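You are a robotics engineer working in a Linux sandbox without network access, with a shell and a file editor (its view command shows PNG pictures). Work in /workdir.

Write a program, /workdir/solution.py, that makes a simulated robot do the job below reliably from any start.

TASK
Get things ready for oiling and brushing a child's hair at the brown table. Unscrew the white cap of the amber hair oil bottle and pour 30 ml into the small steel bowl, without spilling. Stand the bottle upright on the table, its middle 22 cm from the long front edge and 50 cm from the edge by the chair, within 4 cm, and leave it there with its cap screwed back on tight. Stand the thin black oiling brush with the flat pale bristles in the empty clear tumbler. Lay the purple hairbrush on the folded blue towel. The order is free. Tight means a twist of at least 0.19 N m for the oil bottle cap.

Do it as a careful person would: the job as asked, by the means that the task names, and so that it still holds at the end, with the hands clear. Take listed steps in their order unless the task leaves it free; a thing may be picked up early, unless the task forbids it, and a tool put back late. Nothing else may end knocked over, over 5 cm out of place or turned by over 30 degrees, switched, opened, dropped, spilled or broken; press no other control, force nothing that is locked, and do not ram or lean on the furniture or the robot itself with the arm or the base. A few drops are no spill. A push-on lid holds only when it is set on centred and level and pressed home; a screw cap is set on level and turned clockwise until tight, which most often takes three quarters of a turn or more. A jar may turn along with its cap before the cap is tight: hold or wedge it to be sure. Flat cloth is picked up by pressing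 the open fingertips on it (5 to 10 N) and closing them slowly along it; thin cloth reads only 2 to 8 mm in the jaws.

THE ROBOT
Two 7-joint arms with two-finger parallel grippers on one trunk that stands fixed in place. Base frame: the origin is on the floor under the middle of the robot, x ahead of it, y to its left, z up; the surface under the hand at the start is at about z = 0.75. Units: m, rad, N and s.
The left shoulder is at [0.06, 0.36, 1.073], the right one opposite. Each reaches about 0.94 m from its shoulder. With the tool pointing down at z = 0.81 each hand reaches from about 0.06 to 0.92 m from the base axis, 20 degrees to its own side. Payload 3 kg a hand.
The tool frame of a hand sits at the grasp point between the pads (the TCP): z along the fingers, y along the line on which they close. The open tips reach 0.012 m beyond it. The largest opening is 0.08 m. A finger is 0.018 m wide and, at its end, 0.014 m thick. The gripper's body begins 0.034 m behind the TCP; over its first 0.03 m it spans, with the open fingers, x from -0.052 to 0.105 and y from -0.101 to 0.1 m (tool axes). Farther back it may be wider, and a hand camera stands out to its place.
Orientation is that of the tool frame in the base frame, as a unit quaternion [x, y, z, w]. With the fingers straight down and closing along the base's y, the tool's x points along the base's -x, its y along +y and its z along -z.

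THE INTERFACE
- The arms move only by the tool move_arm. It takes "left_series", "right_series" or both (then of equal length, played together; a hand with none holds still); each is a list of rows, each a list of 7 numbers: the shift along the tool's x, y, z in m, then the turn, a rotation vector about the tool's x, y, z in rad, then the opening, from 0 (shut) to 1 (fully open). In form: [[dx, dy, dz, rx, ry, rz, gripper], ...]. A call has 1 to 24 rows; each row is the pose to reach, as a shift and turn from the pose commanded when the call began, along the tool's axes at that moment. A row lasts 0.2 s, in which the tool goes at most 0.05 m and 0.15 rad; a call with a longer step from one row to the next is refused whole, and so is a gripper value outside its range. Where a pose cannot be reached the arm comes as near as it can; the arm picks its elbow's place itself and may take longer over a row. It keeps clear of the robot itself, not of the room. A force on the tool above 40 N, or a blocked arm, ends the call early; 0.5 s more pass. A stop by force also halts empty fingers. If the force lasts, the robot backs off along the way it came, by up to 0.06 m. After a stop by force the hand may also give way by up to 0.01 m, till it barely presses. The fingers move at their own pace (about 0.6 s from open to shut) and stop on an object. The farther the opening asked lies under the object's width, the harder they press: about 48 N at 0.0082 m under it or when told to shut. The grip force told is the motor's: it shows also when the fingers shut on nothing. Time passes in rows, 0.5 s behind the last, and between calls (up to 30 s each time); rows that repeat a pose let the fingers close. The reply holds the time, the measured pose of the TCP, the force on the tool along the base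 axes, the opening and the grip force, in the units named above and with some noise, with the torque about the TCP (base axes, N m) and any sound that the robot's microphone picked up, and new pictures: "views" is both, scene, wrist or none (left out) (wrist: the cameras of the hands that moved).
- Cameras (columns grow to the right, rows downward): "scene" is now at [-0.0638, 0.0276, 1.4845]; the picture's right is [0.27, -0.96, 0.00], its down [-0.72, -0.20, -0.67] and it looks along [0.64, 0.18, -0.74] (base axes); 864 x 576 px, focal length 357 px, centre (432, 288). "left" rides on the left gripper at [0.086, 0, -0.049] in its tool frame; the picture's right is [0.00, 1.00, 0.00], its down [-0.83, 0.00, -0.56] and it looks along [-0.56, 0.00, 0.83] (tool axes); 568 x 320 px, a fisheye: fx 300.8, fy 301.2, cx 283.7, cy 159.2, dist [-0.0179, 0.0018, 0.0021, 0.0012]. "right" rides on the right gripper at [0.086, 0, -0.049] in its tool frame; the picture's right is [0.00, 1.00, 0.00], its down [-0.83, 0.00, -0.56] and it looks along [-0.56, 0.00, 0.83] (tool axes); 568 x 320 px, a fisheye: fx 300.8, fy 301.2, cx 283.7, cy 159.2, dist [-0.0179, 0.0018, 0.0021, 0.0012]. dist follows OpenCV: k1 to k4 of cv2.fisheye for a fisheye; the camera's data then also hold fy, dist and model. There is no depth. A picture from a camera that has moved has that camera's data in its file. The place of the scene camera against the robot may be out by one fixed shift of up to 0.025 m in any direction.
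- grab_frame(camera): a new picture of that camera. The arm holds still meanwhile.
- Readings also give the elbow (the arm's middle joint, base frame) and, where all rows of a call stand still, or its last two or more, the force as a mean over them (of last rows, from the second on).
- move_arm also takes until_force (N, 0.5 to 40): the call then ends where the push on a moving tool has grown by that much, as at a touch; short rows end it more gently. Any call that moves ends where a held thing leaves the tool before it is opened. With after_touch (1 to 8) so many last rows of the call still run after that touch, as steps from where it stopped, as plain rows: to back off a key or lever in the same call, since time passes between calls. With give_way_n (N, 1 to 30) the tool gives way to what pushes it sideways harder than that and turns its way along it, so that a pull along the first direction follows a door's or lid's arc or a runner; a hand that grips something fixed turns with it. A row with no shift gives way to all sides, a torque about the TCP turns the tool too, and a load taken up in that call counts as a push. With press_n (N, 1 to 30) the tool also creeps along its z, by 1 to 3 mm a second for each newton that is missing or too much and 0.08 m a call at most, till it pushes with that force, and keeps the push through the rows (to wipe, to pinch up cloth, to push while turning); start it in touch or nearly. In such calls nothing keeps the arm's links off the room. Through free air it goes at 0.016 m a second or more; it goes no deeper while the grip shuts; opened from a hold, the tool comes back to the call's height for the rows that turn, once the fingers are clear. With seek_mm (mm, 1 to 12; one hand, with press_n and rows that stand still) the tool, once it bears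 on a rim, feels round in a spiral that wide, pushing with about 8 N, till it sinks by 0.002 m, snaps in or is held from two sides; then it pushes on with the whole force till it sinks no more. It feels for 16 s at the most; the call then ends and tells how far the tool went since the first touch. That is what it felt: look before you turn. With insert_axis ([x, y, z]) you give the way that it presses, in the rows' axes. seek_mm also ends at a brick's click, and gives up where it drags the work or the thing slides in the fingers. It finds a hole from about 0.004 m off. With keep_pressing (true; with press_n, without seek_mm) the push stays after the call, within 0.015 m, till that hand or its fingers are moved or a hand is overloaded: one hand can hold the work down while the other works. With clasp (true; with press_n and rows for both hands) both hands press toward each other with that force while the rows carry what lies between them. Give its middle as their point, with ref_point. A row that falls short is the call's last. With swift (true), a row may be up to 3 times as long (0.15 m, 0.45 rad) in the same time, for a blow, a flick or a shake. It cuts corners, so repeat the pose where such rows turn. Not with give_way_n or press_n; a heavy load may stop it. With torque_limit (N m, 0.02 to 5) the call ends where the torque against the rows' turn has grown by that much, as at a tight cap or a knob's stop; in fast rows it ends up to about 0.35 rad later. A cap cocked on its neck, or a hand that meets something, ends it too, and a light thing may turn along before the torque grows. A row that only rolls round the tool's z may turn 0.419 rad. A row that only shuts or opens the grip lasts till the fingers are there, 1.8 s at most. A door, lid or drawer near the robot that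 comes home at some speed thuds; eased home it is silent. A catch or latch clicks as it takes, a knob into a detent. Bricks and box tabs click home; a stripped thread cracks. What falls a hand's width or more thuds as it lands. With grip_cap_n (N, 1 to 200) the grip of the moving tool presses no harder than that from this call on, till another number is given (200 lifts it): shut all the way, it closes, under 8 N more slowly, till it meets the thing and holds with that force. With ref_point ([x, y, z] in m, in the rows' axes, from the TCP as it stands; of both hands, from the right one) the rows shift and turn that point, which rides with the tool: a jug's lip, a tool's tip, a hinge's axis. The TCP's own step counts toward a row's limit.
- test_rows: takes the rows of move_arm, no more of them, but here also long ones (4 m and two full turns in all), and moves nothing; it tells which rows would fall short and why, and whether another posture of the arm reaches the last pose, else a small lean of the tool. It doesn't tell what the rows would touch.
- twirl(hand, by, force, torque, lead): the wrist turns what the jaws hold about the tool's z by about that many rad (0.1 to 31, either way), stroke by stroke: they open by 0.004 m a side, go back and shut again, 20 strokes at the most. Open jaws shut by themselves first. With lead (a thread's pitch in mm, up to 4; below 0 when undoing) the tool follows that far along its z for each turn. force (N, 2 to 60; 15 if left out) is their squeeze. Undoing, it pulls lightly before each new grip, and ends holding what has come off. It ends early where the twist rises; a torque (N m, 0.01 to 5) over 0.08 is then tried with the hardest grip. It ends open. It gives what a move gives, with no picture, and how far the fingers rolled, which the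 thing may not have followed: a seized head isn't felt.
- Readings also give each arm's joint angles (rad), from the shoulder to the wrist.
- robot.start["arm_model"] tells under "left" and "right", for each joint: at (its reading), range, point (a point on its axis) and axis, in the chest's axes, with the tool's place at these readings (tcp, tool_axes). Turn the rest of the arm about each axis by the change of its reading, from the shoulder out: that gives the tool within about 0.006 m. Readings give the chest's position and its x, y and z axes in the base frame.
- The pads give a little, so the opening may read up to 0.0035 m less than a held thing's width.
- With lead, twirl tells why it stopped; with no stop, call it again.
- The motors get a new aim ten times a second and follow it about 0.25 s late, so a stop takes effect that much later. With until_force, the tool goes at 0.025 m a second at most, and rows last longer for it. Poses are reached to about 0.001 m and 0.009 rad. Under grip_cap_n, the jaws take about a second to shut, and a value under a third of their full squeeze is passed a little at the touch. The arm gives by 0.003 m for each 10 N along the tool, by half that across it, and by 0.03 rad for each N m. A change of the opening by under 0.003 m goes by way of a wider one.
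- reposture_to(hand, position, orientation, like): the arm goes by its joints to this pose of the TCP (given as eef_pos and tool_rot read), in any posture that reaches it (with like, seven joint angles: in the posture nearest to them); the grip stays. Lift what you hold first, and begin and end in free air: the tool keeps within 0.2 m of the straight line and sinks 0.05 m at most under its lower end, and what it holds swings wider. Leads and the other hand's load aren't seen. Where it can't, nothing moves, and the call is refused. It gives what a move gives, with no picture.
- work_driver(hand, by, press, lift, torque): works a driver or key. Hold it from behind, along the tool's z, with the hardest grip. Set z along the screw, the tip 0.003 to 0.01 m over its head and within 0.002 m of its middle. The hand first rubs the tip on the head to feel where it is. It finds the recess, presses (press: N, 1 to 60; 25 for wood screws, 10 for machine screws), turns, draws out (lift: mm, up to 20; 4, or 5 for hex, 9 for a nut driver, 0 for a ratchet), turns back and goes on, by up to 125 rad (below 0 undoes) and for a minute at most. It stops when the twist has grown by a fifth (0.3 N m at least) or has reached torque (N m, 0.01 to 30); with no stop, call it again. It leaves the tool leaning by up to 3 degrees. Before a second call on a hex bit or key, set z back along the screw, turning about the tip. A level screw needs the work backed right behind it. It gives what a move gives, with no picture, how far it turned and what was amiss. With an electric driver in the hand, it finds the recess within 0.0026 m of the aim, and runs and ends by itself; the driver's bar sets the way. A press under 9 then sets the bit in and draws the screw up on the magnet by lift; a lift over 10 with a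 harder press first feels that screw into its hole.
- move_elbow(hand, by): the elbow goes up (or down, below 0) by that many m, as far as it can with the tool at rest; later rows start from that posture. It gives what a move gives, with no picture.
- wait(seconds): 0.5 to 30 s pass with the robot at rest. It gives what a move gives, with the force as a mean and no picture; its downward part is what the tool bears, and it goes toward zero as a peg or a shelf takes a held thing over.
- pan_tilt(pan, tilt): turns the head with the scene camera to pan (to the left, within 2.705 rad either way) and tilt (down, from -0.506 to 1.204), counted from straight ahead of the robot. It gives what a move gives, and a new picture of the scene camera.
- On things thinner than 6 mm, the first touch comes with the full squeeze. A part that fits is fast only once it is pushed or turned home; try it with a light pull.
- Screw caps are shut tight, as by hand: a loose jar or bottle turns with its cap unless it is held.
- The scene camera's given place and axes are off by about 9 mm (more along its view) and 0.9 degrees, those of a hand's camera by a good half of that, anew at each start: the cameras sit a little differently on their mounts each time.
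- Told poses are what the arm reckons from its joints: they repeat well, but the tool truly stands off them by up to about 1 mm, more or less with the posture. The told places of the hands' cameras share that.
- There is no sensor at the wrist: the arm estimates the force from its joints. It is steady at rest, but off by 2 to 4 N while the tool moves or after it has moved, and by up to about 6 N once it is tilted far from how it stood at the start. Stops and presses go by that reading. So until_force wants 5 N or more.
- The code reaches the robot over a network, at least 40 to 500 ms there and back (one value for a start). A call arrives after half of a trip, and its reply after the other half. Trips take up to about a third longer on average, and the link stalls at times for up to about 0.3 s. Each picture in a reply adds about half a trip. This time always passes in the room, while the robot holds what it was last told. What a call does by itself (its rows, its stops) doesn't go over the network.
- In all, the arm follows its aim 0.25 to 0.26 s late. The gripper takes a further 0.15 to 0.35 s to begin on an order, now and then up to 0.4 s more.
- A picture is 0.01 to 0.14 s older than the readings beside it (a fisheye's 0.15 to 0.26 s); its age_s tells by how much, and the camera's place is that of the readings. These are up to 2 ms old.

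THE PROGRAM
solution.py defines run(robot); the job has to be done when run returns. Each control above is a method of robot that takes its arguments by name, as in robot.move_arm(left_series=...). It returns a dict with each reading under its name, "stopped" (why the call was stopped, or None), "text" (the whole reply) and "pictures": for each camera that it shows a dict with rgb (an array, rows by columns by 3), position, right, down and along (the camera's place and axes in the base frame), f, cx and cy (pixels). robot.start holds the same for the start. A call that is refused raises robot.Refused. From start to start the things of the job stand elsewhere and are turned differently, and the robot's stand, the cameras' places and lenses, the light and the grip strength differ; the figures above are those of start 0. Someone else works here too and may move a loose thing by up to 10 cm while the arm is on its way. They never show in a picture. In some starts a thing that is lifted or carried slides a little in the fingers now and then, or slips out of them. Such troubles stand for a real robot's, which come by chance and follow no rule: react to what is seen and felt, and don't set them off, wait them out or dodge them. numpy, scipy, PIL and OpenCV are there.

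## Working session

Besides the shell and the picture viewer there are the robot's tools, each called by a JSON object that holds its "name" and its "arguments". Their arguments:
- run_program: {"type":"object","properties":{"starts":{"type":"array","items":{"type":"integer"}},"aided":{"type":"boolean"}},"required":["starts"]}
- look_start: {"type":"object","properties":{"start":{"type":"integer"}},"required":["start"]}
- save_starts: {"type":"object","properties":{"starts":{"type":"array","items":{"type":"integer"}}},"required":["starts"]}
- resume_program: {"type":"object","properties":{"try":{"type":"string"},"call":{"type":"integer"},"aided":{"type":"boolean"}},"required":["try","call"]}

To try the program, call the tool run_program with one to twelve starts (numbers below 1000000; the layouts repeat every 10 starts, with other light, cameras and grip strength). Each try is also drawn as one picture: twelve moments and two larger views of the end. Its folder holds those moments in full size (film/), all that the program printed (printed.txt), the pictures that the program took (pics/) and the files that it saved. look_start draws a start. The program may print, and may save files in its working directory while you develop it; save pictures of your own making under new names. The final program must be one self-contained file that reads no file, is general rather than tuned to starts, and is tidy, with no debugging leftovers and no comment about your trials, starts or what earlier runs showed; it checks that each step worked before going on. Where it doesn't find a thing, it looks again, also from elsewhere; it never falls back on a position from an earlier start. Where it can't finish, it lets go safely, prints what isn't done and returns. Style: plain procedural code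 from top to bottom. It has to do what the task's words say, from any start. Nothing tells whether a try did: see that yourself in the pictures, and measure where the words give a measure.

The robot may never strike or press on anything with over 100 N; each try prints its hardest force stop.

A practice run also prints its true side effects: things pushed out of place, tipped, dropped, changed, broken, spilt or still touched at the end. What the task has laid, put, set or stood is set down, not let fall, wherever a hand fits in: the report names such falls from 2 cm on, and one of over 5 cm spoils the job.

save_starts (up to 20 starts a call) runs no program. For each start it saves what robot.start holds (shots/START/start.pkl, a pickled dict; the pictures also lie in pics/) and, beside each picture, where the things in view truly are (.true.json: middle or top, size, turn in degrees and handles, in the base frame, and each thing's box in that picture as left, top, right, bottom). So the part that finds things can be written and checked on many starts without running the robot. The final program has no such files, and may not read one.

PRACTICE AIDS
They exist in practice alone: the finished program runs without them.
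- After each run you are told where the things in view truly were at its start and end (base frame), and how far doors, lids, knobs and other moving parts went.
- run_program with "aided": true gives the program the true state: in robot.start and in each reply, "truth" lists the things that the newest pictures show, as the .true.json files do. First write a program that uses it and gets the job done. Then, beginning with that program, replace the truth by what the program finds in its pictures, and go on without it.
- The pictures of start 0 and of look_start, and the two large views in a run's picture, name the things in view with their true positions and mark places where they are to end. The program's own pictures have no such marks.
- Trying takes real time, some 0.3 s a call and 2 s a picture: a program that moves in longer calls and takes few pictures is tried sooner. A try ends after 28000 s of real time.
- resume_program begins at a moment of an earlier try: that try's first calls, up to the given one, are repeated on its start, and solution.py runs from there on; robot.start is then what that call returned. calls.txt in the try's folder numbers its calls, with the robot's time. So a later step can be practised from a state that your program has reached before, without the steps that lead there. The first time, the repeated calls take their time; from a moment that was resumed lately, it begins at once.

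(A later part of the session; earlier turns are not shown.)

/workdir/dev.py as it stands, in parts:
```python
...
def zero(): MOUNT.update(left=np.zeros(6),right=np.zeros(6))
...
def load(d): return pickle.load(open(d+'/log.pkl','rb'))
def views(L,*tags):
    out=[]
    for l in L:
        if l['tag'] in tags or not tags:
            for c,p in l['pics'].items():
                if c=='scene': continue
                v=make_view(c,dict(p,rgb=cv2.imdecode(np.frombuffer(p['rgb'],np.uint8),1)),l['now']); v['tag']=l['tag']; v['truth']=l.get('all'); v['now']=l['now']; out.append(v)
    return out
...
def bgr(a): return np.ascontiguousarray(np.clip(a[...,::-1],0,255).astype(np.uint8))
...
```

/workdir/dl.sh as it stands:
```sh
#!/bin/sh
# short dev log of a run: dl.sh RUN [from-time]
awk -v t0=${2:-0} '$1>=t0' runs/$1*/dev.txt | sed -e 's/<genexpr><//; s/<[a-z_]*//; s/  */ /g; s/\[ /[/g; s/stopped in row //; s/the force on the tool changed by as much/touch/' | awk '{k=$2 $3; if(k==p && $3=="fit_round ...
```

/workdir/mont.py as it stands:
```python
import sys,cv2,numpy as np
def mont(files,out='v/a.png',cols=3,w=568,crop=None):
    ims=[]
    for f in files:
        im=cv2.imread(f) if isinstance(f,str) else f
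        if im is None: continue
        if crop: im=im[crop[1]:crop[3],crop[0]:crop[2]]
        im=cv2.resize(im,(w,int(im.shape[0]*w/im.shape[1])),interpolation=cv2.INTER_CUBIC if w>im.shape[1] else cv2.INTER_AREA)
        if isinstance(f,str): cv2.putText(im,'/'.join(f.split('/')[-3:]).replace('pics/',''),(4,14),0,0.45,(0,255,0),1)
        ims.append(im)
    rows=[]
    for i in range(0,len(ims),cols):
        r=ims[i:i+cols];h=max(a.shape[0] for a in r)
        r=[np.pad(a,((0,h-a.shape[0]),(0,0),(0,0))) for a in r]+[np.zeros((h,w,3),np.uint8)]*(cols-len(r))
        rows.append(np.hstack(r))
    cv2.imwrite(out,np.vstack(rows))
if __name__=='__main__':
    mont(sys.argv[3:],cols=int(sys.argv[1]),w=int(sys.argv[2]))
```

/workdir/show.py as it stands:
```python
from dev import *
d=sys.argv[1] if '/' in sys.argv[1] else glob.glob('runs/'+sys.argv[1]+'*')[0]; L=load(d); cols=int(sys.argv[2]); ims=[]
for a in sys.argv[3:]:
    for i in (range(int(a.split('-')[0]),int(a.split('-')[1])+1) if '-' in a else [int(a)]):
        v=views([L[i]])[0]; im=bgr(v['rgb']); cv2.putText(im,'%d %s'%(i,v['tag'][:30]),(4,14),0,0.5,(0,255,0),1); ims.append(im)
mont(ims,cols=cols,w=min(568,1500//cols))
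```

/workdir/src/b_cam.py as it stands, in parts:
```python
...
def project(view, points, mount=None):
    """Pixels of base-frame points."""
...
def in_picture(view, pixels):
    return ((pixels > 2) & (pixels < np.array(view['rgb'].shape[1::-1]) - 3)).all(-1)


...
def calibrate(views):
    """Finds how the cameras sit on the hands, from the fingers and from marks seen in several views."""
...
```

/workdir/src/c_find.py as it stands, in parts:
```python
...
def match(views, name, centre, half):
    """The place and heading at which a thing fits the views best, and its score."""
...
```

{"name": "run_program", "arguments": {"starts": [1,2], "aided": true}}

```text
start 1: the program ran to its end; ended at 1341 s after 599 calls; force stops 0; side effects: none; picture: runs/014_start1/film.png
truly, at the start (base frame, m): hair oil bottle middle [0.511, -0.009, 0.811], turned -91.0 degrees; steel oil bowl middle [0.499, -0.317, 0.769], turned 163.0 degrees; table front strip top [0.428, 0.14, 0.75], turned -90.0 degrees; oiling brush middle [0.377, -0.275, 0.754], turned 94.0 degrees; tumbler middle [0.707, 0.116, 0.799], turned 169.0 degrees; hairbrush middle [0.363, 0.013, 0.77], turned 91.0 degrees; folded hand towel middle [0.402, 0.295, 0.777], turned 103.0 degrees; oil bottle cap middle [0.511, -0.009, 0.869], turned -91.0 degrees; charging plug middle [0.624, 0.245, 0.753], turned 141.0 degrees; hair piece middle [0.61, -0.325, 0.753], its own corners [[0.591, -0.185, 0.753], [0.571, -0.425, 0.753], [0.643, -0.465, 0.753], [0.629, -0.185, 0.753]], 100% lying open; phone middle [0.696, 0.352, 0.754], turned 141.0 degrees; folded notice middle [0.624, 0.443, 0.765], its own corners [[0.54, 0.408, 0.75], [0.56, 0.392, 0.807], [0.661, 0.516, 0.807],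 [0.641, 0.532, 0.75]], 53% lying open; hair band middle [0.675, -0.203, 0.752]
truly, at the end (base frame, m): hair oil bottle middle [0.52, 0.014, 0.811], turned -123.0 degrees; steel oil bowl middle [0.499, -0.317, 0.769], turned 163.0 degrees; table front strip top [0.428, 0.14, 0.75], turned -90.0 degrees; oiling brush middle [0.704, 0.142, 0.833], turned -85.0 degrees; tumbler middle [0.707, 0.116, 0.799], turned 168.0 degrees; hairbrush middle [0.364, 0.003, 0.77], turned 93.0 degrees; folded hand towel middle [0.402, 0.295, 0.777], turned 103.0 degrees; folded notice middle [0.624, 0.443, 0.765], its own corners [[0.54, 0.408, 0.75], [0.56, 0.392, 0.807], [0.661, 0.516, 0.807], [0.641, 0.532, 0.75]], 53% lying open; hair piece middle [0.61, -0.325, 0.753], its own corners [[0.591, -0.185, 0.753], [0.571, -0.425, 0.753], [0.643, -0.465, 0.753], [0.629, -0.185, 0.753]], 100% lying open; charging plug middle [0.624, 0.245, 0.753], turned 141.0 degrees; phone middle [0.696, 0.352, 0.754], turned 141.0 degrees
truly, parts that move: pin box lid turns from 0 (shut) to 115 (open) degrees: -0 at the start, -0 to -0 on the way, -0 at the end; section clip jaw turns from 0 (shut) to 26 (open) degrees: -0 at the start, -0 to -0 on the way, -0 at the end; card wallet flap turns from 0 (shut) to 170 (open) degrees: -0 at the start, -0 to -0 on the way, -0 at the end; orange hair clip jaw turns from 0 (shut) to 26 (open) degrees: -0 at the start, -0 to -0 on the way, -0 at the end; trinket box lid turns from 0 (shut) to 105 (open) degrees: -0 at the start, -0 to -0 on the way, -0 at the end; radio tuning knob turns from 0 (shut) to 270 (open) degrees: 0 at the start, 0 to 0 on the way, 0 at the end; sticker booklet cover turns from 0 (shut) to 180 (open) degrees: -0 at the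 start, -0 to -0 on the way, -0 at the end; radio volume knob turns from 0 (shut) to 270 (open) degrees: 0 at the start, 0 to 0 on the way, 0 at the end
Trouble: stopped in row 6 (left hand): the held thing left the tool; the commanded pose is now the measured one
Trouble: the towel is no longer to be seen
Trouble: the towel is no longer to be seen
Trouble: the towel is no longer to be seen
Trouble: the tumbler is no longer to be seen
Trouble: there is no clear way to the cap
Trouble: stopped in row 2 (left hand): the held thing left the tool; the commanded pose is now the measured one
Trouble: there is no clear way to the cap
While letting go: stopped in row 3 (left hand): the held thing left the tool; the commanded pose is now the measured one
Trouble: there is no clear way to the cap
Not done: the hairbrush is not on the towel; the oil is not poured; the bottle is not on its place

start 2: the program ran to its end; ended at 566 s after 321 calls; force stops 0; side effects: none; picture: runs/014_start2/film.png
truly, at the start (base frame, m): hair oil bottle middle [0.479, 0.001, 0.811], turned 0.0 degrees; steel oil bowl middle [0.371, -0.232, 0.769], turned 168.0 degrees; table front strip top [0.428, 0.09, 0.75], turned -90.0 degrees; oiling brush middle [0.447, -0.378, 0.754], turned 172.0 degrees; tumbler middle [0.753, 0.027, 0.796], turned -13.0 degrees; hairbrush middle [0.381, -0.05, 0.77], turned -90.0 degrees; folded hand towel middle [0.393, 0.339, 0.777], turned 88.0 degrees; charging plug middle [0.624, 0.195, 0.753], turned 141.0 degrees; hair piece middle [0.61, -0.375, 0.753], its own corners [[0.591, -0.235, 0.753], [0.571, -0.475, 0.753], [0.643, -0.515, 0.753], [0.629, -0.235, 0.753]], 100% lying open; phone middle [0.696, 0.303, 0.754],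 turned 141.0 degrees; oil bottle cap middle [0.479, 0.001, 0.869], turned 0.0 degrees; hair band crimp middle [0.675, -0.269, 0.753], turned -90.0 degrees; hair band middle [0.675, -0.252, 0.752]; folded notice middle [0.623, 0.394, 0.765], its own corners [[0.54, 0.358, 0.75], [0.56, 0.342, 0.807], [0.661, 0.466, 0.807], [0.641, 0.483, 0.75]], 53% lying open; charging cable middle [0.801, 0.077, 0.762]; pin box lid middle [0.778, -0.257, 0.774], turned to -0.0 degrees (shut 0.0, open 115.0)
truly, at the end (base frame, m): hair oil bottle middle [0.518, -0.035, 0.811], turned -1.0 degrees; steel oil bowl middle [0.371, -0.232, 0.769], turned 168.0 degrees; table front strip top [0.428, 0.09, 0.75], turned -90.0 degrees; oiling brush middle [0.755, 0.05, 0.832], turned -94.0 degrees; tumbler middle [0.753, 0.027, 0.796], turned -13.0 degrees; hairbrush middle [0.381, -0.05, 0.77], turned -90.0 degrees; folded hand towel middle [0.393, 0.339, 0.777], turned 88.0 degrees; folded notice middle [0.623, 0.394, 0.765], its own corners [[0.54, 0.358, 0.75], [0.56, 0.342, 0.807], [0.661, 0.466, 0.807], [0.641, 0.483, 0.75]], 53% lying open; hair piece middle [0.61, -0.375, 0.753], its own corners [[0.591, -0.235, 0.753], [0.571, -0.475, 0.753], [0.643, -0.515, 0.753], [0.629, -0.235, 0.753]], 100% lying open; phone middle [0.696, 0.303, 0.754], turned 141.0 degrees; hair band middle [0.675, -0.252, 0.752]; charging plug middle [0.624, 0.195, 0.753], turned 141.0 degrees
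truly, parts that move: pin box lid turns from 0 (shut) to 115 (open) degrees: -0 at the start, -0 to -0 on the way, -0 at the end; orange hair clip jaw turns from 0 (shut) to 26 (open) degrees: -0 at the start, -0 to -0 on the way, -0 at the end; section clip jaw turns from 0 (shut) to 26 (open) degrees: -0 at the start, -0 to -0 on the way, -0 at the end; card wallet flap turns from 0 (shut) to 170 (open) degrees: -0 at the start, -0 to -0 on the way, -0 at the end; trinket box lid turns from 0 (shut) to 105 (open) degrees: -0 at the start, -0 to -0 on the way, -0 at the end; radio tuning knob turns from 0 (shut) to 270 (open) degrees: 0 at the start, 0 to 0 on the way, 0 at the end; sticker booklet cover turns from 0 (shut) to 180 (open) degrees: -0 at the start, -0 to -0 on the way, -0 at the end; radio volume knob turns from 0 (shut) to 270 (open) degrees: 0 at the start, 0 to 0 on the way, 0 at the end
Trouble: there is no clear way to the hairbrush
Trouble: there is no clear way to the hairbrush
Trouble: there is no clear way to the hairbrush
Trouble: there is no clear way to the hairbrush
Not done: the hairbrush is not on the towel
```

```bash
cd /workdir; ./dl.sh 014_start1 | grep -v "fit_round\|match survey\|match find" | head -120
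```

```text
 27.4 #9 calibrate survey True {'left': array([-0.002 , 0.0006, -0.0095, 0.0052, -0.0053, -0.0025]), 'right': array([-0.0025, -0.0005, 0.0108, -0.0077
 27.4 #9 in_reach choose left NO [0.3649 -0.039 0.764 ] [-449. 90. 0.] 
 27.4 #9 in_reach choose left NO [0.3646 -0.024 0.764 ] [-449. 90. 0.] 
 27.4 #9 in_reach choose left NO [0.3651 -0.054 0.764 ] [-449. 90. 0.] 
 27.4 #9 in_reach choose left NO [0.3654 -0.069 0.764 ] [-449. 90. 0.] 
 27.4 #9 choose pick_up the hairbrush ('left', -0.05, 0) of 10 
 48.0 #10 match look_again hairbrush [0.364 0.015 91. ] 0.79 err [1. 2.] 0 
 50.5 #11 match look_again hairbrush [0.363 0.015 91. ] 0.89 err [0. 2.] 0 
 57.2 #11 lower pick_up False z 0.7638 aim 0.7640 
 59.1 #11 set_grip pick_up left 0.00 -> 0.0262 36.7N 
 62.5 STOP pick_up 6 (left hand): the held thing left the tool; the comman [] [0.3642, -0.0357, 0.9199] [0.4494, -0.4193, 1.1006]
 62.5 TROUBLE 6 (left hand): the held thing left the tool; the commanded pose is now the measured one
 101.1 #21 in_reach choose left NO [0.3694 -0.0478 0.764 ] [-445. 90. 0.] 
 101.1 #21 in_reach choose left NO [0.3681 -0.0329 0.764 ] [-445. 90. 0.] 
 101.1 #21 in_reach choose left NO [0.3707 -0.0628 0.764 ] [-445. 90. 0.] 
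 101.1 #21 in_reach choose left NO [0.372 -0.0777 0.764 ] [-445. 90. 0.] 
 101.1 #21 choose pick_up the hairbrush ('left', -0.05, 0) of 10 
 120.2 #22 match look_again hairbrush [0.365 0.006 94. ] 0.79 err [0. 2.] -1 
 122.5 #23 match look_again hairbrush [0.365 0.006 94. ] 0.87 err [0. 2.] -1 
 129.1 #23 lower pick_up False z 0.7638 aim 0.7640 
 131.3 #23 set_grip pick_up left 0.00 -> 0.0262 36.9N 
 134.5 #23 choose lay_hairbrush the towel 0 of 2 
 138.3 #24 match look_again towel [0.442 0.188 11.6667] -0.04 err [40. -107.] -91 
 138.3 TROUBLE the towel is no longer to be seen
 157.0 #24 lower put_back False z 0.7638 aim 0.7618 
 194.3 #34 in_reach choose left NO [0.3685 -0.0499 0.764 ] [-446. 90. 0.] 
 194.3 #34 in_reach choose left NO [0.3674 -0.0349 0.764 ] [-446. 90. 0.] 
 194.3 #34 in_reach choose left NO [0.3695 -0.0648 0.764 ] [-446. 90. 0.] 
 194.3 #34 in_reach choose left NO [0.3706 -0.0798 0.764 ] [-446. 90. 0.] 
 194.3 #34 choose pick_up the hairbrush ('left', -0.05, 0) of 10 
 211.5 #35 match look_again hairbrush [0.364 0.004 94. ] 0.79 err [0. 2.] 0 
 213.8 #36 match look_again hairbrush [0.364 0.005 93. ] 0.87 err [0. 3.] -1 
 220.4 #36 lower pick_up False z 0.7643 aim 0.7640 
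 222.7 #36 set_grip pick_up left 0.00 -> 0.0262 37.4N 
 225.9 #36 choose lay_hairbrush the towel 0 of 2 
 229.7 #37 match look_again towel [0.434 0.182 13.3333] -0.04 err [32. -113.] -90 
 229.7 TROUBLE the towel is no longer to be seen
 248.0 #37 lower put_back False z 0.7642 aim 0.7623 
 286.2 #47 in_reach choose left NO [0.3666 -0.0489 0.764 ] [-447. 90. 0.] 
 286.2 #47 in_reach choose left NO [0.3658 -0.034 0.764 ] [-447. 90. 0.] 
 286.2 #47 in_reach choose left NO [0.3674 -0.0639 0.764 ] [-447. 90. 0.] 
 286.2 #47 in_reach choose left NO [0.3682 -0.0789 0.764 ] [-447. 90. 0.] 
 286.2 #47 choose pick_up the hairbrush ('left', -0.05, 0) of 10 
 304.2 #48 match look_again hairbrush [0.364 0.005 93. ] 0.80 err [1. 2.] 0 
 306.5 #49 match look_again hairbrush [0.364 0.004 93. ] 0.88 err [1. 1.] 0 
 313.0 #49 lower pick_up False z 0.7636 aim 0.7640 
 314.7 #49 set_grip pick_up left 0.00 -> 0.0264 36.8N 
 317.9 #49 choose lay_hairbrush the towel 0 of 2 
 321.7 #50 match look_again towel [0.438 0.202 13.3333] -0.03 err [36. -93.] -90 
 321.7 TROUBLE the towel is no longer to be seen
 340.6 STOP lower 3 (left hand): touch [] [0.367, -0.0452, 0.7639] [0.4502, -0.4198, 1.1001]
 340.6 #50 lower put_back True z 0.7639 aim 0.7616 
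 377.7 #60 choose pick_up the oiling brush ('right', -0.06, 180) of 18 
 396.1 #61 match look_again oiling brush [0.377 -0.272 94.1667] 0.96 err [-0. 3.] 0 
 398.7 #62 match look_again oiling brush [0.377 -0.272 94.1667] 0.97 err [-0. 3.] 0 
 405.6 #62 lower pick_up False z 0.7630 aim 0.7625 
 408.7 #62 set_grip pick_up right 0.00 -> 0.0132 6.4N 
 410.0 #62 set_grip pick_up right 0.00 -> 0.0127 18.2N 
 422.3 #62 choose watch_tumbler look into the tumbler (array([0.6768, 0.2975, 1.05 ]), array([-80.352, 42. , 0. ])) of 5 
 428.0 #63 match look_again tumbler [0.708 0.12 0. ] 0.84 err [1. 4.] -169 
 428.0 #63 choose stand_oiling_brush the tumbler 96.52885536698517 of 6 
 435.1 #64 match look_again tumbler [0.708 0.122 0. ] 0.74 err [1. 6.] -169 
 445.6 STOP lower 24 (right hand): the force on the tool changed by as mu [] [0.6773, 0.2981, 1.0498] [0.7046, 0.1563, 0.9021]
 445.6 #64 lower stand_oiling_brush True z 0.9021 aim 0.8965 
 446.6 #65 match look_again tumbler [0.708 0.12 0. ] 0.53 err [1. 4.] -168 
 446.6 TROUBLE the tumbler is no longer to be seen
 471.7 STOP lower 3 (right hand): the force on the tool changed by as muc [] [0.6773, 0.298, 1.0498] [0.3812, -0.3311, 0.7631]
 471.7 #65 lower put_back True z 0.7631 aim 0.7610 
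 516.4 #75 choose pick_up the oiling brush ('right', -0.06, 180) of 18 
 533.3 #76 match look_again oiling brush [0.377 -0.266 93.3333] 0.95 err [-0. 3.] -1 
 535.7 #77 match look_again oiling brush [0.377 -0.266 94.1667] 0.95 err [-0. 3.] 0 
 542.4 #77 lower pick_up False z 0.7629 aim 0.7625 
 545.3 #77 set_grip pick_up right 0.00 -> 0.0130 9.1N 
 546.6 #77 set_grip pick_up right 0.00 -> 0.0127 17.5N 
 558.9 #77 choose watch_tumbler look into the tumbler (array([0.6768, 0.2975, 1.05 ]), array([-80.352, 42. , 0. ])) of 5 
 564.6 #78 match look_again tumbler [0.708 0.12 0. ] 0.82 err [1. 4.] -169 
 564.6 #78 choose stand_oiling_brush the tumbler 96.52885536698517 of 6 
 571.7 #79 match look_again tumbler [0.708 0.121 0. ] 0.72 err [1. 5.] -169 
 581.7 STOP lower 23 (right hand): the force on the tool changed by as mu [] [0.6764, 0.298, 1.0494] [0.7039, 0.1555, 0.9067]
 581.7 #79 lower stand_oiling_brush True z 0.9067 aim 0.8965 
 582.6 #80 match look_again tumbler [0.709 0.12 0. ] 0.59 err [2. 4.] -169 
 599.4 #81 find_standing_brush stand_oiling_brush 60 
 599.4 #81 choose heading_at the bottle 100 of 13 
 603.5 #82 match look_again bottle [0.51 -0.006 0. ] 0.89 err [-1. 3.] 91 
 605.7 #83 match look_again bottle [0.511 -0.006 0. ] 0.72 err [0. 3.] 91 
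 620.1 #85 lower grip_top False z 0.8735 aim 0.8730 
 621.8 #85 set_grip grip_top left 0.00 -> 0.0242 36.7N 
 636.6 #85 set_grip pass_bottle right 0.00 -> 0.0427 36.6N 
 654.4 #87 lower grip_top False z 1.0374 aim 1.0376 
 656.3 #87 set_grip grip_top left 0.00 -> 0.0242 37.1N 
 686.0 STOP unscrew_cap it has come off its thread and is still held ['rolled: -5.428'] [0.4904, -0.0213, 1.0456] [0.4882, -0.0142, 0.9473]
 696.9 TROUBLE there is no clear way to the cap
 706.3 #89 cap_slide screw_cap_on -0.0003 
 721.6 STOP lower 17 (left hand): the force on the tool changed by as muc [] [0.4911, -0.0221, 1.0385] [0.4896, -0.0155, 0.9454]
 721.6 #91 lower screw_cap_on True z 1.0385 aim 1.0328 
 748.2 STOP screw_cap_on the twist at the wrist rose to the torque asked for ['rolled: 4.485'] [0.491, -0.0228, 1.0355] [0.4896, -0.0157, 0.9454]
 766.7 #93 lower grip_top False z 1.0366 aim 1.0358 
 768.6 #93 set_grip grip_top left 0.00 -> 0.0242 36.9N 
 779.6 #93 choose heading_at the bottle 100 of 13 
 789.2 STOP lower 21 (left hand): the force on the tool changed by as muc [] [0.5208, 0.0138, 0.8754] [0.4497, -0.4203, 1.1001]
 789.2 #93 lower stand_bottle True z 0.8754 aim 0.8670 
 793.8 #94 match look_again bottle [0.524 0.018 0. ] 0.83 err [-1. 3.] 91 
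 831.4 #104 choose heading_at the bottle 100 of 13 
 843.4 #105 match look_again bottle [0.524 0.016 0. ] 0.90 err [-1. 1.] 91 
 845.6 #106 match look_again bottle [0.524 0.018 0. ] 0.74 err [-1. 3.] 91 
 859.7 #108 lower grip_top False z 0.8736 aim 0.8732 
 861.5 #108 set_grip grip_top left 0.00 -> 0.0240 37.0N 
 863.7 STOP pick_bottle 2 (left hand): the held thing left the tool; the comman [] [0.5249, 0.0154, 0.9114] [0.4493, -0.4196, 1.0997]
 863.7 TROUBLE 2 (left hand): the held thing left the tool; the commanded pose is now the measured one
 901.9 #118 choose heading_at the bottle 100 of 13 
 912.0 #119 match look_again bottle [0.526 0.019 0. ] 0.91 err [-1. 3.] 100 
 914.2 #120 match look_again bottle [0.527 0.019 0. ] 0.73 err [-0. 3.] 100 
 928.5 #122 lower grip_top False z 0.8738 aim 0.8732 
 930.2 #122 set_grip grip_top left 0.00 -> 0.0240 36.4N 
 944.3 #122 set_grip pass_bottle right 0.00 -> 0.0425 35.7N 
 961.8 #124 lower grip_top False z 1.0370 aim 1.0372 
 963.5 #124 set_grip grip_top left 0.00 -> 0.0240 37.2N 
 993.1 STOP unscrew_cap it has come off its thread and is still held ['rolled: -5.428'] [0.4899, -0.0214, 1.0474] [0.4879, -0.0151, 0.9471]
1004.3 TROUBLE there is no clear way to the cap
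1013.7 #126 cap_slide screw_cap_on -0.0001 
```

```bash
cd /workdir; ./dl.sh 014_start2 | grep -v "read_oil" | head -70
```

```text
 25.2 #9 calibrate survey True {'left': array([0.0055, -0.0034, -0.0088, -0.009 , -0.0059, 0.0022]), 'right': array([0.0026, -0.0028, 0.0012, -0.0072,
 25.2 #9 match find table [0.52 -0.036 0. ] 0.80 
 25.2 #9 match find towel [0.398 0.338 88.3333] 0.71 err [5. -1.] 0 
 25.2 #9 match find hairbrush [0.38 -0.049 270. ] 0.77 err [-1. 1.] 0 cpu 2.2
 25.2 #9 match find tumbler [0.753 0.028 0. ] 0.93 err [0. 1.] 13 cpu 2.4
 25.2 #9 match find oiling brush [0.447 -0.378 171.6667] 0.81 err [-0. 0.] -0 cpu 3.0
 25.2 #9 match find bowl [0.372 -0.232 0. ] 0.67 err [1. 0.] -168 
 25.2 #9 match find bottle [0.478 0. 0. ] 0.76 err [-1. -1.] 0 
 25.2 #9 match find fallen bottle [0.964 -0.16 48. ] 0.25 cpu 2.1
 25.2 TROUBLE there is no clear way to the hairbrush
 72.2 #19 match find table [0.52 -0.036 0. ] 0.79 
 72.2 #19 match find towel [0.398 0.34 88.3333] 0.72 err [5. 1.] 0 
 72.2 #19 match find hairbrush [0.38 -0.049 270. ] 0.76 err [-1. 1.] 0 cpu 2.0
 72.2 #19 match find tumbler [0.753 0.027 0. ] 0.90 err [0. 0.] 13 cpu 2.4
 72.2 #19 match find oiling brush [0.447 -0.378 171.6667] 0.82 err [-0. 0.] -0 cpu 2.7
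 72.2 #19 match find bowl [0.372 -0.232 0. ] 0.63 err [1. 0.] -168 
 72.2 #19 match find bottle [0.479 0. 0. ] 0.76 err [0. -1.] 0 
 72.2 #19 match find fallen bottle [0.891 -0.263 293.3333] 0.31 cpu 2.2
 72.2 TROUBLE there is no clear way to the hairbrush
 114.5 #29 match find table [0.52 -0.036 0. ] 0.80 
 114.5 #29 match find towel [0.398 0.334 88.3333] 0.71 err [5. -5.] 0 
 114.5 #29 match find hairbrush [0.38 -0.049 270. ] 0.75 err [-1. 1.] 0 cpu 2.4
 114.5 #29 match find tumbler [0.754 0.028 0. ] 0.95 err [1. 1.] 13 cpu 2.6
 114.5 #29 match find oiling brush [0.447 -0.378 171.6667] 0.81 err [-0. 0.] -0 cpu 2.7
 114.5 #29 match find bowl [0.371 -0.232 0. ] 0.77 err [-0. 0.] -168 
 114.5 #29 match find bottle [0.478 0.001 0. ] 0.77 err [-1. 0.] 0 
 114.5 #29 match find fallen bottle [0.485 -0.022 106.6667] 0.28 cpu 2.1
 114.5 TROUBLE there is no clear way to the hairbrush
 157.0 #39 match find table [0.524 -0.036 0. ] 0.74 
 157.0 #39 match find towel [0.402 0.336 88.3333] 0.68 err [9. -3.] 0 
 157.0 #39 match find hairbrush [0.381 -0.049 270. ] 0.76 err [-0. 1.] 0 cpu 2.3
 157.0 #39 match find tumbler [0.754 0.028 0. ] 0.94 err [1. 1.] 13 cpu 2.4
 157.0 #39 match find oiling brush [0.447 -0.378 171.6667] 0.76 err [-0. 0.] -0 cpu 2.7
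 157.0 #39 match find bowl [0.373 -0.232 0. ] 0.58 err [2. 0.] -168 
 157.0 #39 match find bottle [0.478 0. 0. ] 0.74 err [-1. -1.] 0 
 157.0 #39 match find fallen bottle [0.277 0.345 265.3333] 0.25 cpu 2.3
 157.0 TROUBLE there is no clear way to the hairbrush
 199.2 #49 match find table [0.52 -0.036 0. ] 0.79 
 199.2 #49 match find towel [0.398 0.34 88.3333] 0.72 err [5. 1.] 0 
 199.2 #49 match find hairbrush [0.38 -0.049 270. ] 0.76 err [-1. 1.] 0 cpu 1.9
 199.2 #49 match find tumbler [0.754 0.027 0. ] 0.91 err [1. 0.] 13 cpu 2.1
 199.2 #49 match find oiling brush [0.447 -0.378 171.6667] 0.82 err [-0. 0.] -0 cpu 2.3
 199.2 #49 match find bowl [0.372 -0.232 0. ] 0.64 err [1. 0.] -168 
 199.2 #49 match find bottle [0.479 0. 0. ] 0.76 err [0. -1.] 0 
 199.2 #49 match find fallen bottle [0.892 -0.263 293.3333] 0.31 cpu 1.9
 199.2 #49 choose pick_up the oiling brush ('right', -0.06, 180) of 18 
 215.4 #50 match look_again oiling brush [0.447 -0.378 171.6667] 0.60 err [-0. 0.] -0 
 217.4 #51 match look_again oiling brush [0.446 -0.378 171.6667] 0.92 err [-1. 0.] -0 
 223.1 #51 lower pick_up False z 0.7629 aim 0.7625 
 227.0 #51 set_grip pick_up right 0.00 -> 0.0130 6.1N 
 228.1 #51 set_grip pick_up right 0.00 -> 0.0124 17.8N 
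 242.7 #51 choose watch_tumbler look into the tumbler (array([0.7403, 0.2065, 1.05 ]), array([-85.633, 42. , 0. ])) of 5 
 247.6 #52 match look_again tumbler [0.753 0.028 0. ] 0.96 err [0. 1.] 13 
 247.6 #52 choose stand_oiling_brush the tumbler 89.24379089432124 of 6 
 253.6 #53 match look_again tumbler [0.753 0.029 0. ] 0.81 err [0. 2.] 13 
 264.3 #53 lower stand_oiling_brush False z 0.8991 aim 0.8965 
 265.1 #54 match look_again tumbler [0.753 0.028 0. ] 0.59 err [0. 1.] 13 
 280.6 #55 find_standing_brush stand_oiling_brush 84 
 280.6 #55 choose heading_at the bottle 100 of 13 
 284.5 #56 match look_again bottle [0.479 0.004 0. ] 0.91 err [0. 3.] 0 
 286.3 #57 match look_again bottle [0.479 0.004 0. ] 0.79 err [0. 3.] 0 
 293.8 #59 fit_round fit_bottle [0.4796 0.0008 0.8681] tilt [-0. -0.] q 0.75 err [0.6 -0.2 -0.9] 
 299.2 #59 lower grip_top False z 0.8720 aim 0.8721 
 301.0 #59 set_grip grip_top left 0.00 -> 0.0239 47.8N 
 314.2 #59 set_grip pass_bottle right 0.00 -> 0.0422 48.1N 
 324.4 #61 fit_round fit_bottle [0.4904 -0.0214 1.0341] tilt [0.2 0.3] q 0.57 err [0.4 -0.4 -0.9] 
 329.7 #61 lower grip_top False z 1.0384 aim 1.0381 
 331.3 #61 set_grip grip_top left 0.00 -> 0.0239 47.5N 
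 361.4 STOP unscrew_cap it has come off its thread and is still held ['rolled: -5.428'] [0.4904, -0.0207, 1.0463] [0.4886, -0.0147, 0.948]
 371.8 #62 choose heading_at the cap 160 of 4 
```

```bash
cd /workdir; ./dl.sh 014_start2 371 | awk '$3!="read_oil" || NR%4==0' | head -50; python3 show.py 014_start1 4 24 37 63 64 65 80 81 88
```

```text
 371.8 #62 choose heading_at the cap 160 of 4 
 383.5 STOP lower 23 (left hand): the force on the tool changed by as muc [] [0.5106, 0.1245, 0.7636] [0.4886, -0.0147, 0.948]
 383.5 #62 lower put_cap_down True z 0.7636 aim 0.7580 
 390.1 #62 choose set_up_pouring the bowl 105 of 6 
 394.1 #62 choose set_up_pouring look into the bowl (array([0.3518, -0.1566, 0.9171]), array([-255., 98., 0.])) of 6 
 397.6 #63 match look_again bowl [0.372 -0.23 0. ] 0.99 err [1. 2.] -168 
 402.0 #64 match look_again bowl [0.372 -0.228 0. ] 0.98 err [1. 4.] -168 
 404.2 #65 read_oil pour_until_enough 0.0 tilt 70.2 
 409.4 #69 read_oil pour_until_enough 0.0 tilt 82.0 
 413.3 #73 read_oil pour_until_enough 0.0 tilt 84.3 
 417.1 #77 read_oil pour_until_enough 0.0 tilt 86.3 
 420.7 #81 read_oil pour_until_enough 0.0 tilt 87.5 
 424.1 #85 read_oil pour_until_enough 5.7 tilt 88.9 
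 427.5 #89 read_oil pour_until_enough 13.8 tilt 90.0 
 431.0 #93 read_oil pour_until_enough 19.5 tilt 91.1 
 434.4 #97 read_oil pour_until_enough 21.2 tilt 91.7 
 450.7 #100 choose heading_at the cap 160 of 4 
 454.6 #101 match look_again cap [0.516 0.136 0. ] 1.00 err [1. -1.] 119 
 456.6 #102 match look_again cap [0.514 0.136 0. ] 1.00 err [-1. -1.] 119 
 464.1 #104 fit_round fetch_cap [0.5152 0.1367 0.7599] tilt [0. 0.] q 0.83 err [0.2 -0.3 -1.1] 
 469.5 #104 lower grip_top False z 0.7641 aim 0.7639 
 471.0 #104 set_grip grip_top left 0.00 -> 0.0239 47.5N 
 479.5 #105 fit_round cap_slide [0.5098 0.125 1.0868] tilt [0. 0.] q 0.75 err [-0.2 1. -0.2] 
 479.5 #105 cap_slide screw_cap_on -0.0009 
 487.1 #107 fit_round fit_bottle [0.4913 -0.0225 1.0342] tilt [0.2 0.2] q 0.71 err [0.3 -0.5 -0.8] 
 493.2 STOP lower 17 (left hand): the force on the tool changed by as muc [] [0.4915, -0.0228, 1.0398] [0.4895, -0.0161, 0.9457]
 493.2 #107 lower screw_cap_on True z 1.0398 aim 1.0333 
 519.7 STOP screw_cap_on the twist at the wrist rose to the torque asked for ['rolled: 4.468'] [0.4913, -0.0221, 1.0372] [0.4894, -0.0161, 0.9457]
 530.6 #109 fit_round fit_bottle [0.4916 -0.0232 1.0325] tilt [0.1 0.2] q 0.56 err [0.6 -0.2 -1.5] 
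 536.3 #109 lower grip_top False z 1.0361 aim 1.0365 
 537.9 #109 set_grip grip_top left 0.00 -> 0.0242 48.1N 
 548.1 #109 choose heading_at the bottle 100 of 13 
 557.3 STOP lower 23 (left hand): the force on the tool changed by as muc [] [0.5207, -0.0363, 0.8719] [0.4499, -0.42, 1.1002]
 557.3 #109 lower stand_bottle True z 0.8719 aim 0.8670 
 561.3 #110 match look_again bottle [0.518 -0.031 0. ] 0.86 err [0. 4.] 1 
 565.9 END {'cameras', 'oiling brush', 'oil', 'tumbler', 'cap', 'bottle'}
```

View /workdir/v/a.png

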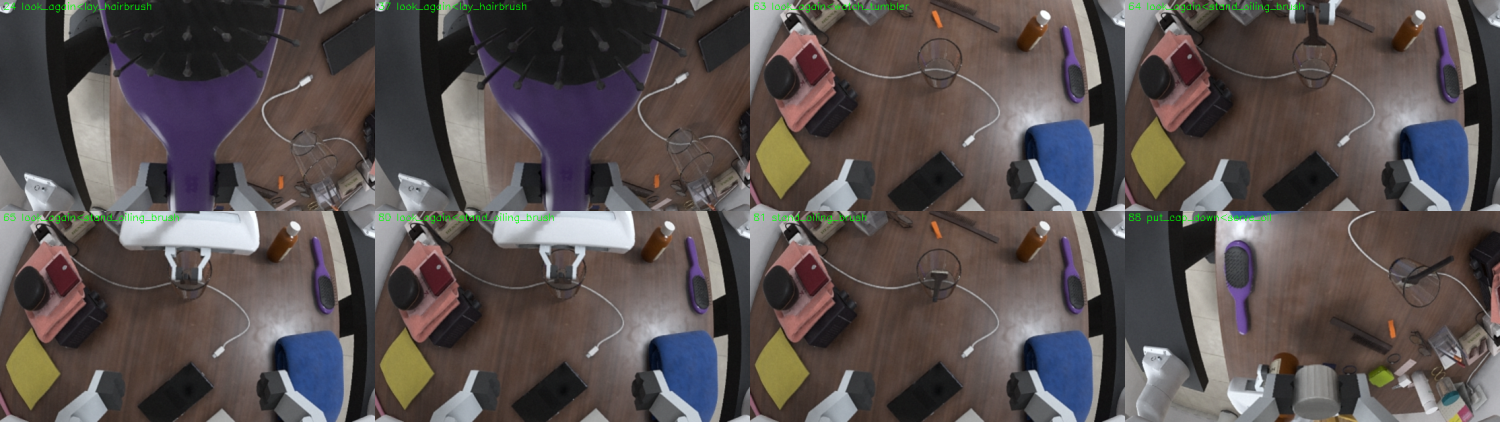

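```bash
cd /workdir; ./dl.sh 014_start1 1004 | grep -v "fit_round\|match survey\|match find" | head -50; cat show.py
```

```text
1004.3 TROUBLE there is no clear way to the cap
1013.7 #126 cap_slide screw_cap_on -0.0001 
1029.0 STOP lower 18 (left hand): the force on the tool changed by as muc [] [0.4907, -0.0215, 1.0392] [0.4891, -0.0159, 0.9456]
1029.0 #128 lower screw_cap_on True z 1.0392 aim 1.0337 
1056.0 STOP screw_cap_on the twist at the wrist rose to the torque asked for ['rolled: 4.468'] [0.4909, -0.0216, 1.0361] [0.489, -0.0161, 0.9454]
1074.6 #130 lower grip_top False z 1.0361 aim 1.0361 
1076.3 #130 set_grip grip_top left 0.00 -> 0.0242 36.9N 
1087.3 #130 choose heading_at the bottle 100 of 13 
1089.9 STOP stand_bottle 3 (left hand): the held thing left the tool; the comman [] [0.5202, 0.0141, 1.0152] [0.4504, -0.4202, 1.0996]
1127.2 #140 choose heading_at the bottle 100 of 13 
1140.3 #141 match look_again bottle [0.513 0.02 0. ] 0.93 err [0. 1.] 120 
1142.5 #142 match look_again bottle [0.513 0.022 0. ] 0.78 err [0. 3.] 120 
1157.0 #144 lower grip_top False z 0.8739 aim 0.8734 
1158.9 #144 set_grip grip_top left 0.00 -> 0.0240 36.8N 
1173.5 #144 set_grip pass_bottle right 0.00 -> 0.0432 36.6N 
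1191.1 #146 lower grip_top False z 1.0362 aim 1.0362 
1193.0 #146 set_grip grip_top left 0.00 -> 0.0242 37.2N 
1222.8 STOP unscrew_cap it has come off its thread and is still held ['rolled: -5.428'] [0.4892, -0.0209, 1.0442] [0.4887, -0.0149, 0.9477]
1233.8 TROUBLE there is no clear way to the cap
1243.2 #148 cap_slide screw_cap_on -0.0005 
1258.4 STOP lower 17 (left hand): the force on the tool changed by as muc [] [0.49, -0.0207, 1.0369] [0.4885, -0.015, 0.9451]
1258.4 #150 lower screw_cap_on True z 1.0369 aim 1.0312 
1285.0 STOP screw_cap_on the twist at the wrist rose to the torque asked for ['rolled: 4.485'] [0.4899, -0.0205, 1.0341] [0.4885, -0.0151, 0.945]
1303.3 #152 lower grip_top False z 1.0349 aim 1.0341 
1305.0 #152 set_grip grip_top left 0.00 -> 0.0240 37.1N 
1316.0 #152 choose heading_at the bottle 100 of 13 
1325.7 STOP lower 20 (left hand): the force on the tool changed by as muc [] [0.5204, 0.014, 0.8739] [0.4502, -0.4196, 1.1005]
1325.7 #152 lower stand_bottle True z 0.8739 aim 0.8670 
1330.4 #153 match look_again bottle [0.519 0.016 0. ] 0.88 err [-1. 2.] 123 
1340.7 END {'cameras', 'cap', 'tumbler', 'oiling brush'}
from dev import *
d=sys.argv[1] if '/' in sys.argv[1] else glob.glob('runs/'+sys.argv[1]+'*')[0]; L=load(d); cols=int(sys.argv[2]); ims=[]
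for a in sys.argv[3:]:
    for i in (range(int(a.split('-')[0]),int(a.split('-')[1])+1) if '-' in a else [int(a)]):
        v=views([L[i]])[0]; im=bgr(v['rgb']); cv2.putText(im,'%d %s'%(i,v['tag'][:30]),(4,14),0,0.5,(0,255,0),1); ims.append(im)
mont(ims,cols=cols,w=min(568,1500//cols))
```

```bash
cd /workdir
python3 - <<'E'
from dev import *
for d in ('runs/009_start0','runs/010_start0','runs/011_start0','runs/012_start0'):
    try: L=load(d)
    except Exception as e: print(d,e); continue
    last=None
    for i,l in enumerate(L):
        T=l['all']; c=T.get('oil bottle cap',{}).get('centre'); b=T.get('hair oil bottle',{}).get('centre')
        key=(l['tag'][:14],c and round(c[2],2),b and round(b[2],2))
        if key!=last and c and c[2]<0.8: print(d[5:8],i,l['tag'][:24],np.round(c,3),np.round(b,3))
        last=key
E
cat x2.py
```

```text
009 71 fit_bottle<fit_held_bott [0.582 0.156 0.761] [ 0.49  -0.02   0.977]
009 73 look_again<stand_bottle [0.582 0.156 0.761] [0.569 0.013 0.811]
009 74 survey [0.582 0.156 0.761] [0.569 0.013 0.811]
010 0 experiment [0.423 0.075 0.761] [ 0.428 -0.306  0.933]
012 130 look_again<set_up_pourin [0.522 0.128 0.761] [ 0.429 -0.306  0.932]
012 131 look_again<set_up_pourin [0.522 0.128 0.761] [ 0.413 -0.248  0.841]
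012 132 read_oil<pour_until_enou [0.522 0.128 0.761] [ 0.413 -0.248  0.841]
012 133 read_oil<pour_until_enou [0.522 0.128 0.761] [ 0.413 -0.247  0.829]
012 140 read_oil<pour_until_enou [0.522 0.128 0.761] [ 0.413 -0.247  0.825]
012 142 read_oil<pour_until_enou [0.522 0.128 0.761] [ 0.413 -0.248  0.826]
012 155 read_oil<pour_until_enou [0.522 0.128 0.761] [ 0.412 -0.246  0.841]
012 156 look_again<come_over [0.522 0.128 0.761] [ 0.49  -0.019  0.976]
012 158 close_views<fetch_cap [0.522 0.128 0.761] [ 0.49  -0.02   0.976]
def experiment(robot):
    MOUNT.update(left=np.array([-0.0056,0.0003,-0.0017,-0.0036,-0.0038,0.002]), right=np.zeros(6)); GRIP.update(left=0.7,right=0)
    note(robot.wait(seconds=0.5))
    def cap():
        note(robot.grab_frame(camera='scene')); return np.array(TRUTH['oil bottle cap']['centre'])
    def shots(h):
        c=cap()
        for z,hh in ((0.93,h),(0.85,h),(0.815,h+90),(0.815,h)):
            go(robot,'left',lifted(c,z),tool(hh)); look(robot,'left')
        say(TRUTH['oil bottle cap'])
    def turn(h,p0,p1,to=None):
        c=np.array(TRUTH['oil bottle cap']['centre'])
        set_grip(robot,'left',0.6)
        go(robot,'left',lifted(c,0.86),tool(h,p0)); go(robot,'left',lifted(c,0.79))
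        t=go(robot,'left',lifted(c,0.764),touch=6); say('down',t,pose('left')[0])
        set_grip(robot,'left',0); c=c if to is None else np.array(to)
        rise(robot,'left',0.80,0.4); go(robot,'left',lifted(c,0.80),tool(h,p1),0.5)
        t=go(robot,'left',lifted(c,0.76),touch=6); say('set',t,pose('left')[0])
        set_grip(robot,'left',0.6); rise(robot,'left',0.86,0.5)
    shots(60)
    turn(-10,50,110,(0.50,0.10)); shots(60)
    turn(-10,50,110); shots(60)
    turn(-10,50,110); shots(60)
    turn(-10,50,110); shots(60)
    go(robot,'left',np.array([0.5,0.05,1.0]),tool(0,90)); note(robot.pan_tilt(pan=0.0,tilt=0.7))
```

```bash
cd /workdir; python3 - <<'E'
from dev import *
d='runs/009_start0'; L=load(d); zero(); V0=views(L[:10]); calibrate(V0); print(len(L),[l['tag'][:6] for l in L[73:]])
V=views(L[74:84]); T=V[-1]['truth']
print('cap',match(V,'cap',(0.582,0.156),0.02),match(V,'cap',(0.56,0),(0.24,0.5)), 'left only',match(V[::2],'cap',(0.582,0.156),0.02))
print('open',match(V,'open bottle',(0.569,0.013),0.02),match(V,'open bottle',(0.58,0),(0.4,0.72)))
print('bottle',match(V,'bottle',(0.58,0),(0.4,0.72)))
ims=[]
for v in views(L[73:74])+V:
    u=project(v,np.array([0.569,0.013,0.83])).astype(int)
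    if in_picture(v,u):
        pad=lambda a: cv2.copyMakeBorder(a,60,60,60,60,0)[u[1]:u[1]+120,u[0]:u[0]+120]
        ims.append(np.vstack([pad(bgr(v['rgb'])),pad(bgr(np.dstack([v['amber'],v['hollow']*0.7,v['pale']])*255))]))
cv2.imwrite('v/a.png',cv2.resize(np.hstack(ims),None,fx=1.5,fy=1.5))
E
```

```text
104 ['look_a', 'survey', 'survey', 'survey', 'survey', 'survey', 'survey', 'survey', 'survey', 'survey', 'survey', 'survey', 'survey', 'survey', 'survey', 'survey', 'survey', 'survey', 'survey', 'survey', 'survey', 'survey', 'survey', 'survey', 'survey', 'survey', 'survey', 'survey', 'survey', 'survey', 'survey']
cap (array([0.58 , 0.154, 0.   ]), np.float32(0.97688246)) (array([0.58 , 0.154, 0.   ]), np.float32(0.97688246)) left only (array([0.58 , 0.154, 0.   ]), np.float32(0.98582256))
open (array([0.569, 0.013, 0.   ]), np.float32(0.64122486)) (array([0.569, 0.013, 0.   ]), np.float32(0.64122486))
bottle (array([ 0.813, -0.277,  0.   ]), np.float32(0.49244508))
```

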